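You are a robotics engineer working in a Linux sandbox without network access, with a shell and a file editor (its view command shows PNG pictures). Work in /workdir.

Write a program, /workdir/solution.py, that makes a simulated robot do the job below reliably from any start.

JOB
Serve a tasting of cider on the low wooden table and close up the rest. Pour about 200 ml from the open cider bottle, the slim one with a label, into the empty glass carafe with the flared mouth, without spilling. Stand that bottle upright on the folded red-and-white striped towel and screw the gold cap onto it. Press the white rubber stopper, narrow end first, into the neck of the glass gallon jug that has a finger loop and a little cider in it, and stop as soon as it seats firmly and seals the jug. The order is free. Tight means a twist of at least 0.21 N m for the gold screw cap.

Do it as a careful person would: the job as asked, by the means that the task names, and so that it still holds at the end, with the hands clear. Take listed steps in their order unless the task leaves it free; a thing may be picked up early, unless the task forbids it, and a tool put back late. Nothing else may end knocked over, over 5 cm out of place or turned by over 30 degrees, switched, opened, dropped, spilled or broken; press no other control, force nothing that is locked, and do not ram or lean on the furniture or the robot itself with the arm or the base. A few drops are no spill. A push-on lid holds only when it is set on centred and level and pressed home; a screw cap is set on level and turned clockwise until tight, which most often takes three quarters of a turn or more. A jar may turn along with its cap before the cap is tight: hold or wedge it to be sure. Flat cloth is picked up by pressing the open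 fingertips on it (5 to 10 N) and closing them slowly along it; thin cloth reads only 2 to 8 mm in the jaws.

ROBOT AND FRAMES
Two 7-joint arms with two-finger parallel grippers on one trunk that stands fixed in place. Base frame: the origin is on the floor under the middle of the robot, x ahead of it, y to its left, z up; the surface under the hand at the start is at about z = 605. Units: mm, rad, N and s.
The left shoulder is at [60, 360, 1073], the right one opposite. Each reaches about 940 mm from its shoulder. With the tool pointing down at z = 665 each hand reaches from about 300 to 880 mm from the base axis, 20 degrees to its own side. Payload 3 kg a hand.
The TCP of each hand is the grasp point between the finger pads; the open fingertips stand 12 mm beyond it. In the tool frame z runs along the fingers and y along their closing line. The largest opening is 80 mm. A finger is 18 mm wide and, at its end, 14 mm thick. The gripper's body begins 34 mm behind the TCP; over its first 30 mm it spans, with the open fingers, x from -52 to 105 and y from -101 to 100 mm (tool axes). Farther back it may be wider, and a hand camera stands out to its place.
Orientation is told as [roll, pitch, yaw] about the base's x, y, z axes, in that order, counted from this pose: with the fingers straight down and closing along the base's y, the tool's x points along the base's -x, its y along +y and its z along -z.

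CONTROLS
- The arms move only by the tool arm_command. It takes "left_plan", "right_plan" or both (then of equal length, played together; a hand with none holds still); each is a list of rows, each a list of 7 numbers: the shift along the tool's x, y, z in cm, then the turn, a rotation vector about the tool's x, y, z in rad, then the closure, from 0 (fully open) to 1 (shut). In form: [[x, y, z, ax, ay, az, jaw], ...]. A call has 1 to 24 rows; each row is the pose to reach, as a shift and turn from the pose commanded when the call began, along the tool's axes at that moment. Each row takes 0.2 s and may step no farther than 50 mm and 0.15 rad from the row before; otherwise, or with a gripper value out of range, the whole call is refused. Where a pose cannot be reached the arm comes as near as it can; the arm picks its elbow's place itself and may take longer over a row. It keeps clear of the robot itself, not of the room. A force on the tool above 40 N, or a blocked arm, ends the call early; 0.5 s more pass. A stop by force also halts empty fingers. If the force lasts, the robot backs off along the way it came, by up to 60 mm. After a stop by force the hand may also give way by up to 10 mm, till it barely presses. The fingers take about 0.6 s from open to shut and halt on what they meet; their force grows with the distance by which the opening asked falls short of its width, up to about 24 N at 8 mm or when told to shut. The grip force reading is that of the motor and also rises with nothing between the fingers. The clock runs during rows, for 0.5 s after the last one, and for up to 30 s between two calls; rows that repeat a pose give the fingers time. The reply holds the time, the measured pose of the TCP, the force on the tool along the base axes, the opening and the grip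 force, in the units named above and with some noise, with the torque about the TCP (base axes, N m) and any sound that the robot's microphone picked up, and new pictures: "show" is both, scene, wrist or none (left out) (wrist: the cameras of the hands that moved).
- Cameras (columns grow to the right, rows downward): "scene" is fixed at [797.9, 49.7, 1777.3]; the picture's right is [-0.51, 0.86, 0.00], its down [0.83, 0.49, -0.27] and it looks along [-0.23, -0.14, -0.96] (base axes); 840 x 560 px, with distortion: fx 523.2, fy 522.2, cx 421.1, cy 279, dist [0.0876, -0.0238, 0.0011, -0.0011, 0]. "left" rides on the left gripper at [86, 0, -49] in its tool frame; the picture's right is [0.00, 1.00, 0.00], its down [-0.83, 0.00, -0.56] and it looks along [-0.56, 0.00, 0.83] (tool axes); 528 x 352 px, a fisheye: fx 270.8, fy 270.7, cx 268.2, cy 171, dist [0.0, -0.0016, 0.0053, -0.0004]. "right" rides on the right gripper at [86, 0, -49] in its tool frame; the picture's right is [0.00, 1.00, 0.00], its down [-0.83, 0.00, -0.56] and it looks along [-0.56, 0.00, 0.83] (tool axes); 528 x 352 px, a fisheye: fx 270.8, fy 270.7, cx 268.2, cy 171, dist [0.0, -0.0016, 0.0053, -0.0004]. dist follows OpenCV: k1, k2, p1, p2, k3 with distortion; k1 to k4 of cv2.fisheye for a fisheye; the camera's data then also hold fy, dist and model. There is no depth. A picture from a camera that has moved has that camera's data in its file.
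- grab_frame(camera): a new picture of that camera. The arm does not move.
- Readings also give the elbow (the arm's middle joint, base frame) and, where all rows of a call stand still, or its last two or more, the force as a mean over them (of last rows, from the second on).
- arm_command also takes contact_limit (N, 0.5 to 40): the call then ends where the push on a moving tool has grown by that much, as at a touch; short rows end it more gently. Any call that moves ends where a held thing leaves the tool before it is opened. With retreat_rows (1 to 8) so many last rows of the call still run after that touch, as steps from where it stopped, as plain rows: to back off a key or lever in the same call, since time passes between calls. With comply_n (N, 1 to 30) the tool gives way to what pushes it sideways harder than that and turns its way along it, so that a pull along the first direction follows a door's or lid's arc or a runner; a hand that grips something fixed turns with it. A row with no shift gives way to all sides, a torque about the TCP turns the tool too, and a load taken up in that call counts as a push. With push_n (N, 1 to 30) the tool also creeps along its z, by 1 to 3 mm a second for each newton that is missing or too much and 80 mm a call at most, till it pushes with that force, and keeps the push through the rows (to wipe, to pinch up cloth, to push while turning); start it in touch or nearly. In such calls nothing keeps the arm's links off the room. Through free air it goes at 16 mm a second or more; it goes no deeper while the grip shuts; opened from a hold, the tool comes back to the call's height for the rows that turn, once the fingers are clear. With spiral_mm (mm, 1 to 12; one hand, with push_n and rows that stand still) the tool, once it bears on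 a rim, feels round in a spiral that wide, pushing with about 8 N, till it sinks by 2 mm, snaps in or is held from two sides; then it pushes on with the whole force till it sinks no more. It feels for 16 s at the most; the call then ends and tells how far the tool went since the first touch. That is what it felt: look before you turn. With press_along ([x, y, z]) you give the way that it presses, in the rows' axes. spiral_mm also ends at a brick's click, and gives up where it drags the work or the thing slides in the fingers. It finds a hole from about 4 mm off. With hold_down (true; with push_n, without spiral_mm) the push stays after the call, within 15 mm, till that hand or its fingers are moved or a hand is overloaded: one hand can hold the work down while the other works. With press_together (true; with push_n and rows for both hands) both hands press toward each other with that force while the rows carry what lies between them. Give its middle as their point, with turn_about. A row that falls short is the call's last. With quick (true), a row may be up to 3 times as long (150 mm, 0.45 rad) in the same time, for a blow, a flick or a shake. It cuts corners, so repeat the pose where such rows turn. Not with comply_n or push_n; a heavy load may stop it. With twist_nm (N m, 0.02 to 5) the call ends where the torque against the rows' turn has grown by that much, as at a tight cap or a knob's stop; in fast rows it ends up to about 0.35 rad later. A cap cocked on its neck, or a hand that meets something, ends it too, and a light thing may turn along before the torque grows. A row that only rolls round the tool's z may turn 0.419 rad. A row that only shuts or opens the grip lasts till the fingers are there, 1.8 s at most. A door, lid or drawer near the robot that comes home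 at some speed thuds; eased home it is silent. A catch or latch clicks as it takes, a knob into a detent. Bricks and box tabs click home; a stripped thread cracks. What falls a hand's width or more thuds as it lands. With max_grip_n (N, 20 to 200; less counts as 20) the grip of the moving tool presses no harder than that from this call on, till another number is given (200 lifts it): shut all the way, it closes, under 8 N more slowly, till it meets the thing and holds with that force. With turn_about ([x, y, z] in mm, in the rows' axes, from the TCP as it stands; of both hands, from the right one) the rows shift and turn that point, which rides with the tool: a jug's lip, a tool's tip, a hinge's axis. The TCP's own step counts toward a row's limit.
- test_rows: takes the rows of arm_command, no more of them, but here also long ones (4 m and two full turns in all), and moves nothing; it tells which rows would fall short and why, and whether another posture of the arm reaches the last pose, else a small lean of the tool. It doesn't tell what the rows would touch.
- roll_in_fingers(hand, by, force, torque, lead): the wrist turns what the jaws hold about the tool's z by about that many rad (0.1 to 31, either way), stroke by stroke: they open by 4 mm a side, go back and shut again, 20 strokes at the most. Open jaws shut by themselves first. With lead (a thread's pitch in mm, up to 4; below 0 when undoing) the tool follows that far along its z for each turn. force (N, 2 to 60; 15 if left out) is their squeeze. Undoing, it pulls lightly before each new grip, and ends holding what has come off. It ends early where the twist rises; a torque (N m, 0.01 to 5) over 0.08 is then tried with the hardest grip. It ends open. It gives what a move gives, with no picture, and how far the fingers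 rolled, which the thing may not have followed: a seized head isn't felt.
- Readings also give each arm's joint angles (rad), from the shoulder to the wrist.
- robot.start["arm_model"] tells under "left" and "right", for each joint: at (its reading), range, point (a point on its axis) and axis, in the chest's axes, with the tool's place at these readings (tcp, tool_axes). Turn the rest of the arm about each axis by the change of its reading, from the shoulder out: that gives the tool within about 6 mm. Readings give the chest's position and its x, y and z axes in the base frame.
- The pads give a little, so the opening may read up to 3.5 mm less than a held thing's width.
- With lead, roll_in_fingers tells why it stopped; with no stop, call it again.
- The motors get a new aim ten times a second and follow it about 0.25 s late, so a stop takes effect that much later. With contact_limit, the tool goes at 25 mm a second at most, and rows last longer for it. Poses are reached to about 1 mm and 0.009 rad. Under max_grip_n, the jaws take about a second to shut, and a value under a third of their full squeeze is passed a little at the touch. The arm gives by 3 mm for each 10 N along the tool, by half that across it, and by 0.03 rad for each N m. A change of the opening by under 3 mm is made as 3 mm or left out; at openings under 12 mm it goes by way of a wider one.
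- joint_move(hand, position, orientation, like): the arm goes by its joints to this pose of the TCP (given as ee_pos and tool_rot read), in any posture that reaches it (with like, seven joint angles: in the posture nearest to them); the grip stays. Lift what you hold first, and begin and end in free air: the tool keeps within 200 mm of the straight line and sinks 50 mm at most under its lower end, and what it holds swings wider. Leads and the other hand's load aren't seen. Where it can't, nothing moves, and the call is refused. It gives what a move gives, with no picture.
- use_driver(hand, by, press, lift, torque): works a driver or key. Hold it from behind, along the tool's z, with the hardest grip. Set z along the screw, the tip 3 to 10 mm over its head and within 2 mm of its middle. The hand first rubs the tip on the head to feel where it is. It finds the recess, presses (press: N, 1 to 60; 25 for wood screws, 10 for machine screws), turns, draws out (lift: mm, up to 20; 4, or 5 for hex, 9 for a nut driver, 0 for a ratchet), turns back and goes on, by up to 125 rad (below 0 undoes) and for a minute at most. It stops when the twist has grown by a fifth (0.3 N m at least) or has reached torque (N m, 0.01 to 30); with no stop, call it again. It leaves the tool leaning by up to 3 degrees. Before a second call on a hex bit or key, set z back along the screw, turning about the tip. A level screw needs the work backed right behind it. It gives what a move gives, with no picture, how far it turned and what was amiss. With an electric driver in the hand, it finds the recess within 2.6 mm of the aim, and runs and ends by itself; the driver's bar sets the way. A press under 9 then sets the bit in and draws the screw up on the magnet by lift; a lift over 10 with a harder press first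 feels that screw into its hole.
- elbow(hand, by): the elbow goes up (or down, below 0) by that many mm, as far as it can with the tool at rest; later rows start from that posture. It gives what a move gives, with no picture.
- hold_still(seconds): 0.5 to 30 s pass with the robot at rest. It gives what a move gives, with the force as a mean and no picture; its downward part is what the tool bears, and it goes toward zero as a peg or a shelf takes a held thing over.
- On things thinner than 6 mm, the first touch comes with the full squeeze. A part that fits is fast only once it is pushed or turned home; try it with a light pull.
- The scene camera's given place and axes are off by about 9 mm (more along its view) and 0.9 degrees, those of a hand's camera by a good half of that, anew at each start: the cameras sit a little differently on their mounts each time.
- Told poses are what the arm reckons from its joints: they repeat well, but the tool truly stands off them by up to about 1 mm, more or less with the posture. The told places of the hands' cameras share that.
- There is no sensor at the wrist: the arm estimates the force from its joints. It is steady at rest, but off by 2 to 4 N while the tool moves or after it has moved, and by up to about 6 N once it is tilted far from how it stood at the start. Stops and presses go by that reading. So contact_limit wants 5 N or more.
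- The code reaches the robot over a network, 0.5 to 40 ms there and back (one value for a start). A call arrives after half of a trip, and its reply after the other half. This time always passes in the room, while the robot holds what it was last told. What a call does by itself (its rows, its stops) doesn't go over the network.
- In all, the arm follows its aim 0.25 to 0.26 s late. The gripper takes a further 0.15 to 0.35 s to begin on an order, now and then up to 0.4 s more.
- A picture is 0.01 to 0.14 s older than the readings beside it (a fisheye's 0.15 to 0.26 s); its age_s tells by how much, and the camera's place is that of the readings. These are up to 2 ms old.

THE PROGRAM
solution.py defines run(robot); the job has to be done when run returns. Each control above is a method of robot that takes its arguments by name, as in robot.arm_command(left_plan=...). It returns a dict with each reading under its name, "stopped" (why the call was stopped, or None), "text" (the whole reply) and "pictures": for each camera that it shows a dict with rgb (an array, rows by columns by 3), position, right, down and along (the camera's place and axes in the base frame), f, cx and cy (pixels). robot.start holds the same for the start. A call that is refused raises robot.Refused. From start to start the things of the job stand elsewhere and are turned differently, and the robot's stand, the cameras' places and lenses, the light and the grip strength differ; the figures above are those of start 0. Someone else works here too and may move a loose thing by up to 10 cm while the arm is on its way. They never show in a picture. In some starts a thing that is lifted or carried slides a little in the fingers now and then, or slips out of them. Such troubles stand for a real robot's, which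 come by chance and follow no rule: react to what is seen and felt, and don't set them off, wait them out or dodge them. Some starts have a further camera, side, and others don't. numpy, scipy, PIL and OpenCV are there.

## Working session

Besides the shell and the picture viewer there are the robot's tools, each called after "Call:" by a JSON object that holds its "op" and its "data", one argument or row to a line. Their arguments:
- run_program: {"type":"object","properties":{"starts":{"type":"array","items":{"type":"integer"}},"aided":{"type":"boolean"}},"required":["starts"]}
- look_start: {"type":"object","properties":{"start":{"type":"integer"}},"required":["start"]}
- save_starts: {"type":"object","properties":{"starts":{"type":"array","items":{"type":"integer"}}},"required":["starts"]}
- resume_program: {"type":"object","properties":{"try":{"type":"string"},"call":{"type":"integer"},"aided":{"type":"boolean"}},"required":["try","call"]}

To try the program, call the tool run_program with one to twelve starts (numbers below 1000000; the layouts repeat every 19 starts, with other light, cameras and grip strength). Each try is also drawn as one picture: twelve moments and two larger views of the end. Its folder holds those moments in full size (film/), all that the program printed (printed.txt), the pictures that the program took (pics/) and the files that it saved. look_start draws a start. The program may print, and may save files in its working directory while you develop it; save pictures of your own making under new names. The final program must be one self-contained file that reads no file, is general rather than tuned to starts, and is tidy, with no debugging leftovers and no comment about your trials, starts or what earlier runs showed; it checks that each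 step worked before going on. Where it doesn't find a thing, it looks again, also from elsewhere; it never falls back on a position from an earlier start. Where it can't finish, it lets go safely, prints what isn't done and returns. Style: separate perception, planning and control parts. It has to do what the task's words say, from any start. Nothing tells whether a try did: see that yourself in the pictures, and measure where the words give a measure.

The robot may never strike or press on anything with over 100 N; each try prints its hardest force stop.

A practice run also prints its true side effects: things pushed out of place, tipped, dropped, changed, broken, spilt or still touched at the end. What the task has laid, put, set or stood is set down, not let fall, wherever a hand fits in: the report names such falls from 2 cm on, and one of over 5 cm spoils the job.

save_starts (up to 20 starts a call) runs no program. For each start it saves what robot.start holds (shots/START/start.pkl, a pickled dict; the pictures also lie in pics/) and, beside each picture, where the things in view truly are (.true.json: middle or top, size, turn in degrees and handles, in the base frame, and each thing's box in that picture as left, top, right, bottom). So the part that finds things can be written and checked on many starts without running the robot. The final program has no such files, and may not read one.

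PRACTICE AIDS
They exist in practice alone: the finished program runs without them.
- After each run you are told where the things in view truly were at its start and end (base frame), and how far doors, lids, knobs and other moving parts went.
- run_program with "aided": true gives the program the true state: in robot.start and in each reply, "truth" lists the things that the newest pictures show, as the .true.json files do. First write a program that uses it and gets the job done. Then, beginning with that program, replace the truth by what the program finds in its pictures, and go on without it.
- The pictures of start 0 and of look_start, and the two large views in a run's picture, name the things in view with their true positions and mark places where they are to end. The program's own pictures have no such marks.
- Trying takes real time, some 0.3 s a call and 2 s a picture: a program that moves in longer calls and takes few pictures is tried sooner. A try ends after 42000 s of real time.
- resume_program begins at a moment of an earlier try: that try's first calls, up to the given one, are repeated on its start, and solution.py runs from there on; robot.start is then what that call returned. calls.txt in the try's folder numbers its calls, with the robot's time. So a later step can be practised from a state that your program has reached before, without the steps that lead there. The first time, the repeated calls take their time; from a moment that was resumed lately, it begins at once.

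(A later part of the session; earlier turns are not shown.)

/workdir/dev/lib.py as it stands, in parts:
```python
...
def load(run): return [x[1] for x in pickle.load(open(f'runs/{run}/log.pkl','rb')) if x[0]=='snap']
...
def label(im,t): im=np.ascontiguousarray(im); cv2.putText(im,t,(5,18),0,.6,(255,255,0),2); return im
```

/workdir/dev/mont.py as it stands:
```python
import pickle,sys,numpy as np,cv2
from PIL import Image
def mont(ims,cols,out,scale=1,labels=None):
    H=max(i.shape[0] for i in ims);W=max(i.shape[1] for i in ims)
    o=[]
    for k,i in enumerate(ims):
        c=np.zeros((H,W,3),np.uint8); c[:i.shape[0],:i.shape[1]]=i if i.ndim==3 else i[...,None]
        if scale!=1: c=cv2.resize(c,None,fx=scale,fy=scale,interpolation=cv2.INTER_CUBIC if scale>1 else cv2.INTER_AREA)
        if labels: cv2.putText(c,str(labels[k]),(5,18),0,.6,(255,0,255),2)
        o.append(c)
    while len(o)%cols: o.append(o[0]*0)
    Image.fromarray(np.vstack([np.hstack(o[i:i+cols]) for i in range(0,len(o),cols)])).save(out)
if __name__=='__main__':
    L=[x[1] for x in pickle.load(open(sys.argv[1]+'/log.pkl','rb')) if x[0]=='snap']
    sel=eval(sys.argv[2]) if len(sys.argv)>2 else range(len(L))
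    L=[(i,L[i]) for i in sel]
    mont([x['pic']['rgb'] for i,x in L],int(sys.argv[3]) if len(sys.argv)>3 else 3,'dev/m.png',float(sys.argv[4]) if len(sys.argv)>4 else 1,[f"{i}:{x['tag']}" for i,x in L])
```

View /workdir/dev/m.png

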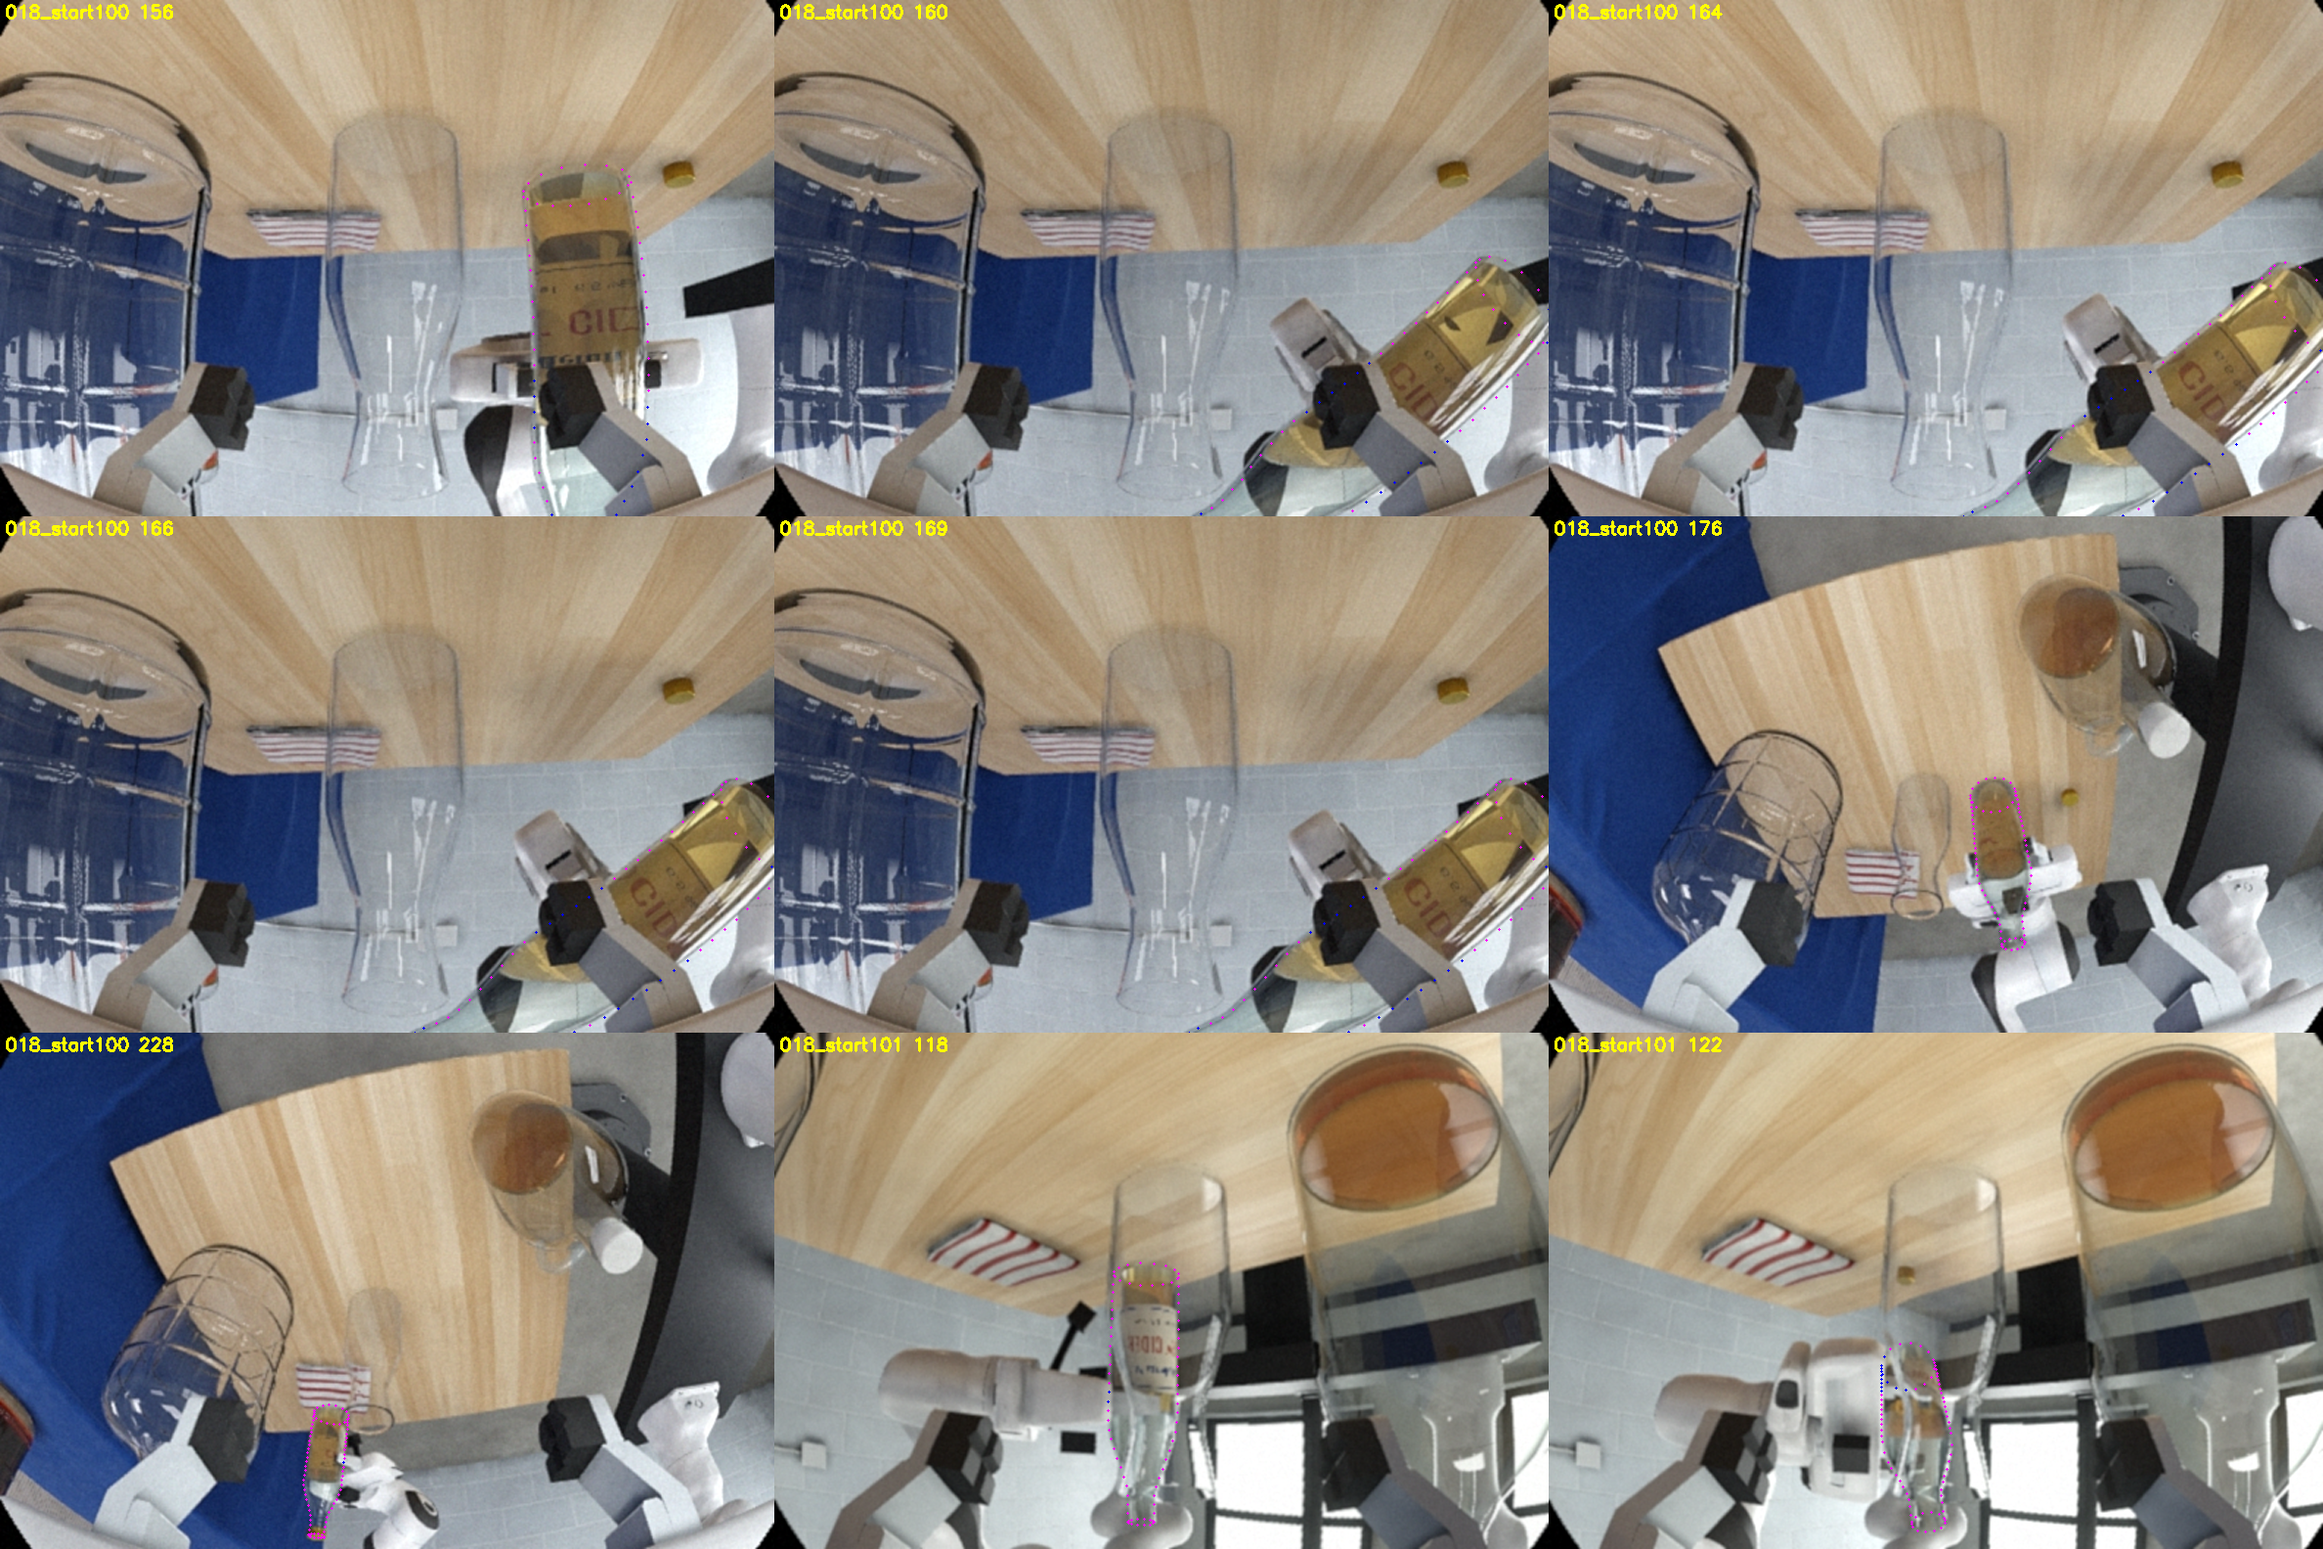

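```bash
cd /workdir && cat > dev/w2.py <<'EOF'
from lib import *
ims=[]
for run in sys.argv[1:]:
  X=[x for x in load(run) if x['cam']=='left' and x['gripped'].get('left')=='bottle']
  for x in [X[i] for i in (0,2,4,len(X)-2)]:
    ims.append(label(x['pic']['rgb'],f"{run} {x['n']}"))
mont(ims,4,'dev/m.png')
EOF
python3 dev/w2.py 018_start100 018_start101 018_start102 018_start103
```

```text
(no output)
```

View /workdir/dev/m.png

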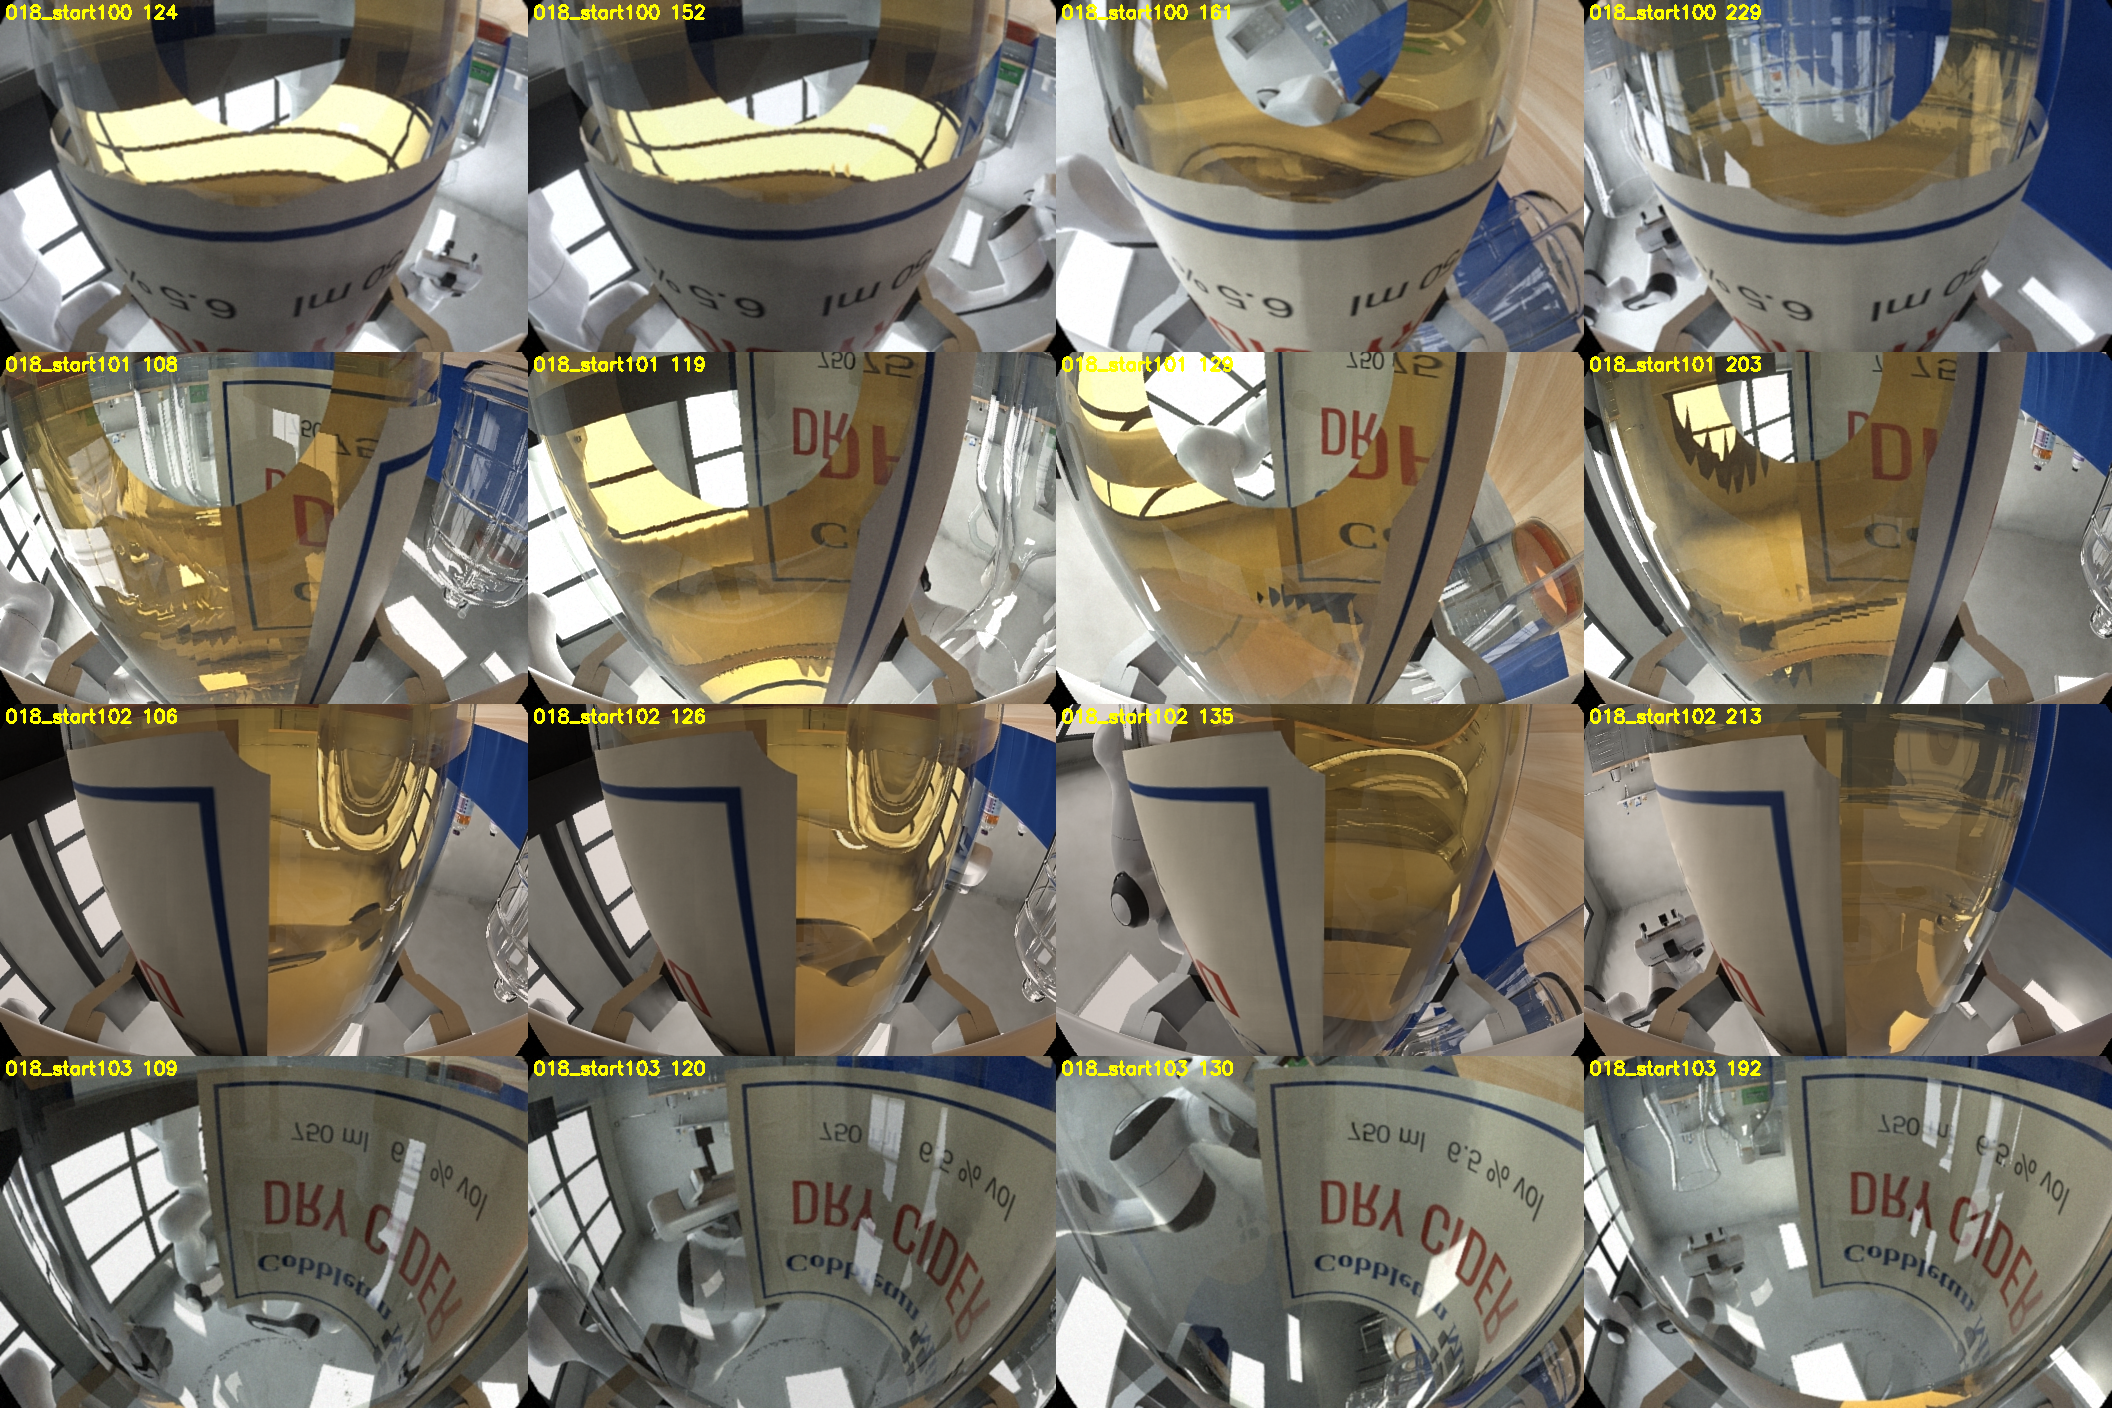

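```bash
cd /workdir && ls && cat mk.sh && wc -l src/* && cat src/a_head.py src/b_shapes.py
```

```text
__pycache__
dev
mk.sh
pics
runs
shots
solution.py
src
start0
#!/bin/bash
# ./mk.sh            final;  ./mk.sh hook dry   with dev parts appended
cd /workdir
cat src/[a-z]_*.py > solution.py
for p in "$@"; do cat dev/$p.py >> solution.py; done
python3 -m py_compile solution.py && echo built
   96 src/a_head.py
  118 src/b_shapes.py
  382 src/c_perception.py
  250 src/d_plan.py
  116 src/e_moves.py
  106 src/f_control.py
  223 src/g_cell.py
  370 src/h_job.py
 1661 total
"""Pour a tasting of cider, cap the bottle, stand it on the towel and stopper the jug.

Units are mm, rad, N, s and ml. Places are in the base frame unless a name says otherwise.
"""
import warnings
from dataclasses import dataclass
from functools import cached_property

import cv2
import numpy as np
from scipy.ndimage import map_coordinates
from scipy.optimize import minimize
from scipy.spatial import Delaunay
from scipy.spatial.transform import Rotation

HANDS = ("left", "right")
SIDE = {"left": 1.0, "right": -1.0}
OTHER = {"left": "right", "right": "left"}
TABLE_Z = 605.0
UP = np.array([0.0, 0.0, 1.0])
TOOL_DOWN = np.diag([-1.0, 1.0, -1.0])


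class Trouble(Exception):
    """A step could not be done."""


class NoWay(Trouble):
    """No safe motion leads on from how things stand or are held."""


# ----------------------------------------------------------------------------------------------
# Geometry
# ----------------------------------------------------------------------------------------------

def unit(v):
    v = np.asarray(v, float)
    return v / np.linalg.norm(v, axis=-1, keepdims=True)


def turn(vector):
    return Rotation.from_rotvec(vector).as_matrix()


def turn_vector(matrix):
    return Rotation.from_matrix(matrix).as_rotvec()


def squared_up(matrix):
    return Rotation.from_matrix(matrix).as_matrix()


def about_z(angle):
    return turn(np.multiply.outer(angle, UP))


def heading(angle):
    return np.stack([np.cos(angle), np.sin(angle), np.zeros_like(angle)], -1)


def at_height(xy, z):
    xy = np.asarray(xy, float)[..., :2]
    return np.concatenate([xy, np.full(xy.shape[:-1] + (1,), float(z))], -1)


def grid_around(centre, reach, step):
    ticks = np.arange(-reach, reach + step / 2, step)
    return np.stack(np.meshgrid(ticks, ticks, indexing="ij"), -1).reshape(-1, 2) + centre


def combinations(*axes):
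    return [a.ravel() for a in np.meshgrid(*axes, indexing="ij")]


CAMERA_PLACE = np.array([85.8, 0.0, -47.6])
CAMERA_AXES = squared_up(np.array([[0, 1, 0], [-0.8262, 0, -0.5634], [-0.5634, 0, 0.8262]]).T)


def from_above(yaw):
    """Tool axes with the fingers straight down."""
    return about_z(yaw) @ TOOL_DOWN


def from_the_side(yaw):
    """Tool axes with the fingers level, pointing along yaw, and the camera underneath."""
    return about_z(yaw) @ np.array([[0.0, 0.0, 1.0], [0.0, 1.0, 0.0], [-1.0, 0.0, 0.0]])


def looking(eye, target, picture_down):
    """Tool pose that puts the hand camera at eye, looking at target."""
    along = unit(np.subtract(target, eye))
    right = unit(np.cross(picture_down, along))
    axes = np.stack([right, np.cross(along, right), along], -1) @ CAMERA_AXES.T
    return eye - axes @ CAMERA_PLACE, axes


# ----------------------------------------------------------------------------------------------
# The things of the job
# ----------------------------------------------------------------------------------------------

class Shape:
    """A round thing: its (height, radius) profile and the (height, radius, samples) rings that show."""

    def __init__(self, profile, rings, spacing=10.0, opaque=False):
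        self.heights, self.radii = np.array(profile, float).T
        self.height, self.radius = self.heights[-1], self.radii.max()
        self.rings, self.opaque = rings, opaque
        self.levels = np.arange(self.heights[0] + spacing / 2, self.height, spacing)

    def radius_at(self, height):
        return np.interp(height, self.heights, self.radii)

    def outline(self, eye):
        """Edge points, their outward directions and weights, for eyes given in the thing's own frame."""
        bearing, distance = np.arctan2(eye[:, 1:2], eye[:, :1]), np.hypot(eye[:, :1], eye[:, 1:2]) + 1e-6
        radius = self.radius_at(self.levels)
        slope = (self.radius_at(self.levels + 2) - self.radius_at(self.levels - 2)) / 4
        facing = np.clip((radius - slope * (self.levels - eye[:, 2:])) / distance, -1, 1)
        parts = []
        for side in (1, -1):
            out = heading(bearing + side * np.arccos(facing))
            parts.append((out * radius[:, None] + np.outer(self.levels, UP), out - np.outer(slope, UP),
                          np.sqrt(1 - facing ** 2)))
        for height, ring, count in self.rings:
            around = (np.arange(count) + 0.5) * 2 * np.pi / count
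            points = heading(bearing + around) * ring + height * UP
            face_on = (eye[:, 2:] - height) * (height - self.height / 2) > 0
            shown = face_on | (np.cos(around) * distance > ring) | (not self.opaque)
            parts.append((points, np.cross(heading(bearing + around + np.pi / 2), points - eye[:, None]), shown))
        points, outward, weights = (np.concatenate(column, 1) for column in zip(*parts))
        return points, unit(outward), weights


SHAPES = {
    "bottle": Shape([(3, 37), (170, 36), (182, 34), (200, 28.5), (220, 21), (240, 15), (250, 13.5), (280, 13.5)],
                    [(278, 13.5, 12), (5, 37, 16)]),
    "carafe": Shape([(3, 48), (115, 48), (140, 41), (160, 34), (180, 28.5), (197, 27), (210, 28), (250, 36)],
                    [(248, 34, 32), (3, 48, 16)]),
    "jug": Shape([(3, 75), (100, 77), (178, 77), (190, 75), (200, 69), (220, 55), (240, 37), (255, 22), (262, 19),
                  (305, 21)], [(303, 21, 12), (28, 77, 24)]),
    "carboy": Shape([(20, 120), (300, 115), (320, 110), (340, 97), (372, 28), (430, 28)],
                    [(22, 120, 24), (107, 117, 24), (182, 115, 24), (261, 114, 24)], 20.0),
    "stopper": Shape([(0, 15.2), (32.5, 19.4)], [(32.5, 18.9, 32), (0, 15.0, 32)], 4.0, opaque=True),
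    "cap": Shape([(0, 15.6), (15.5, 15.6)], [(15.5, 15.2, 32), (0, 15.6, 32)], 4.0, opaque=True),
}
MOUTHS = {
    "bottle": Shape([(215, 22.5), (240, 14.5), (250, 12.5), (280, 12.5)], [(280, 12.3, 24)], 5.0),
    "jug": Shape([(285, 20.5), (305, 22)], [(305, 20.5, 32)], 5.0),
}
# Upright cylinders, as (radius, height), that enclose each thing.
ENVELOPES = {
    "bottle": [(37, 200), (29, 235), (17, 285)],
    "carafe": [(49, 160), (38, 250)],
    "jug": [(82, 290), (40, 326)],
    "carboy": [(128, 375), (45, 445)],
    "stopper": [(20, 34)],
    "cap": [(16, 16)],
    "towel": [(112, 18)],
    "unseen": [(190, 326)],
}
GLASSWARE = ("bottle", "carafe", "jug", "carboy")
TOWEL_SIDE, TOWEL_HEIGHT = 160.0, 17.0
CARAFE_BORE, CARAFE_FLOOR = 45.3, 6.0
GRASP_HEIGHT = 130.0      # of the fingers above the bottle's foot


@dataclass
class Stance:
    """Where a round thing is, in the base frame or a tool's: its foot and the way that its axis points."""
    foot: np.ndarray
    axis: np.ndarray

    def point(self, height):
        return self.foot + np.multiply.outer(height, self.axis)

    def balls(self, shape):
        heights = np.linspace(min(25.0, shape.height / 2), shape.height - 8, 1 + int(shape.height // 30))
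        return np.c_[self.point(heights), shape.radius_at(heights) + 3]


def standing(xy, z=TABLE_Z):
    return Stance(at_height(xy, z), UP)


@dataclass
class Grip:
    """How a thing is meant to sit in the fingers, and the opening that they then read.

    A slide from there is (x, z, lean about the closing line) in the tool's frame. Slides are searched for
    up to widest_slide, and those under least_slide are too small to tell from the picture.
    """
    foot: tuple
    pitch: float
    width: float
    widest_slide: tuple
    least_slide: tuple

    def slid(self, slides):
        """The foot and the frame of the thing after each slide."""
        lean = turn(np.multiply.outer(slides[..., 2], [0.0, 1.0, 0.0]))
        return lean @ self.foot + np.insert(slides[..., :2], 1, 0.0, axis=-1), lean @ turn([0.0, self.pitch, 0.0])

    def stance(self, slide=np.zeros(3)):
        foot, frame = self.slid(slide)
        return Stance(foot, frame[:, 2])


GRIPS = {
    "bottle": Grip((GRASP_HEIGHT, 0.0, 5.5), -np.pi / 2, 72.5, (30, 12, 0.2), (4, 3, 0.025)),
    "stopper": Grip((0.0, 0.0, 28.0), np.pi, 37.5, (15, 15, 0.7), (2.5, 3, 0.1)),
    "cap": Grip((0.0, 0.0, 14.5), np.pi, 31.5, (15, 15, 0.7), (2.5, 2.5, 0.1)),
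}
```

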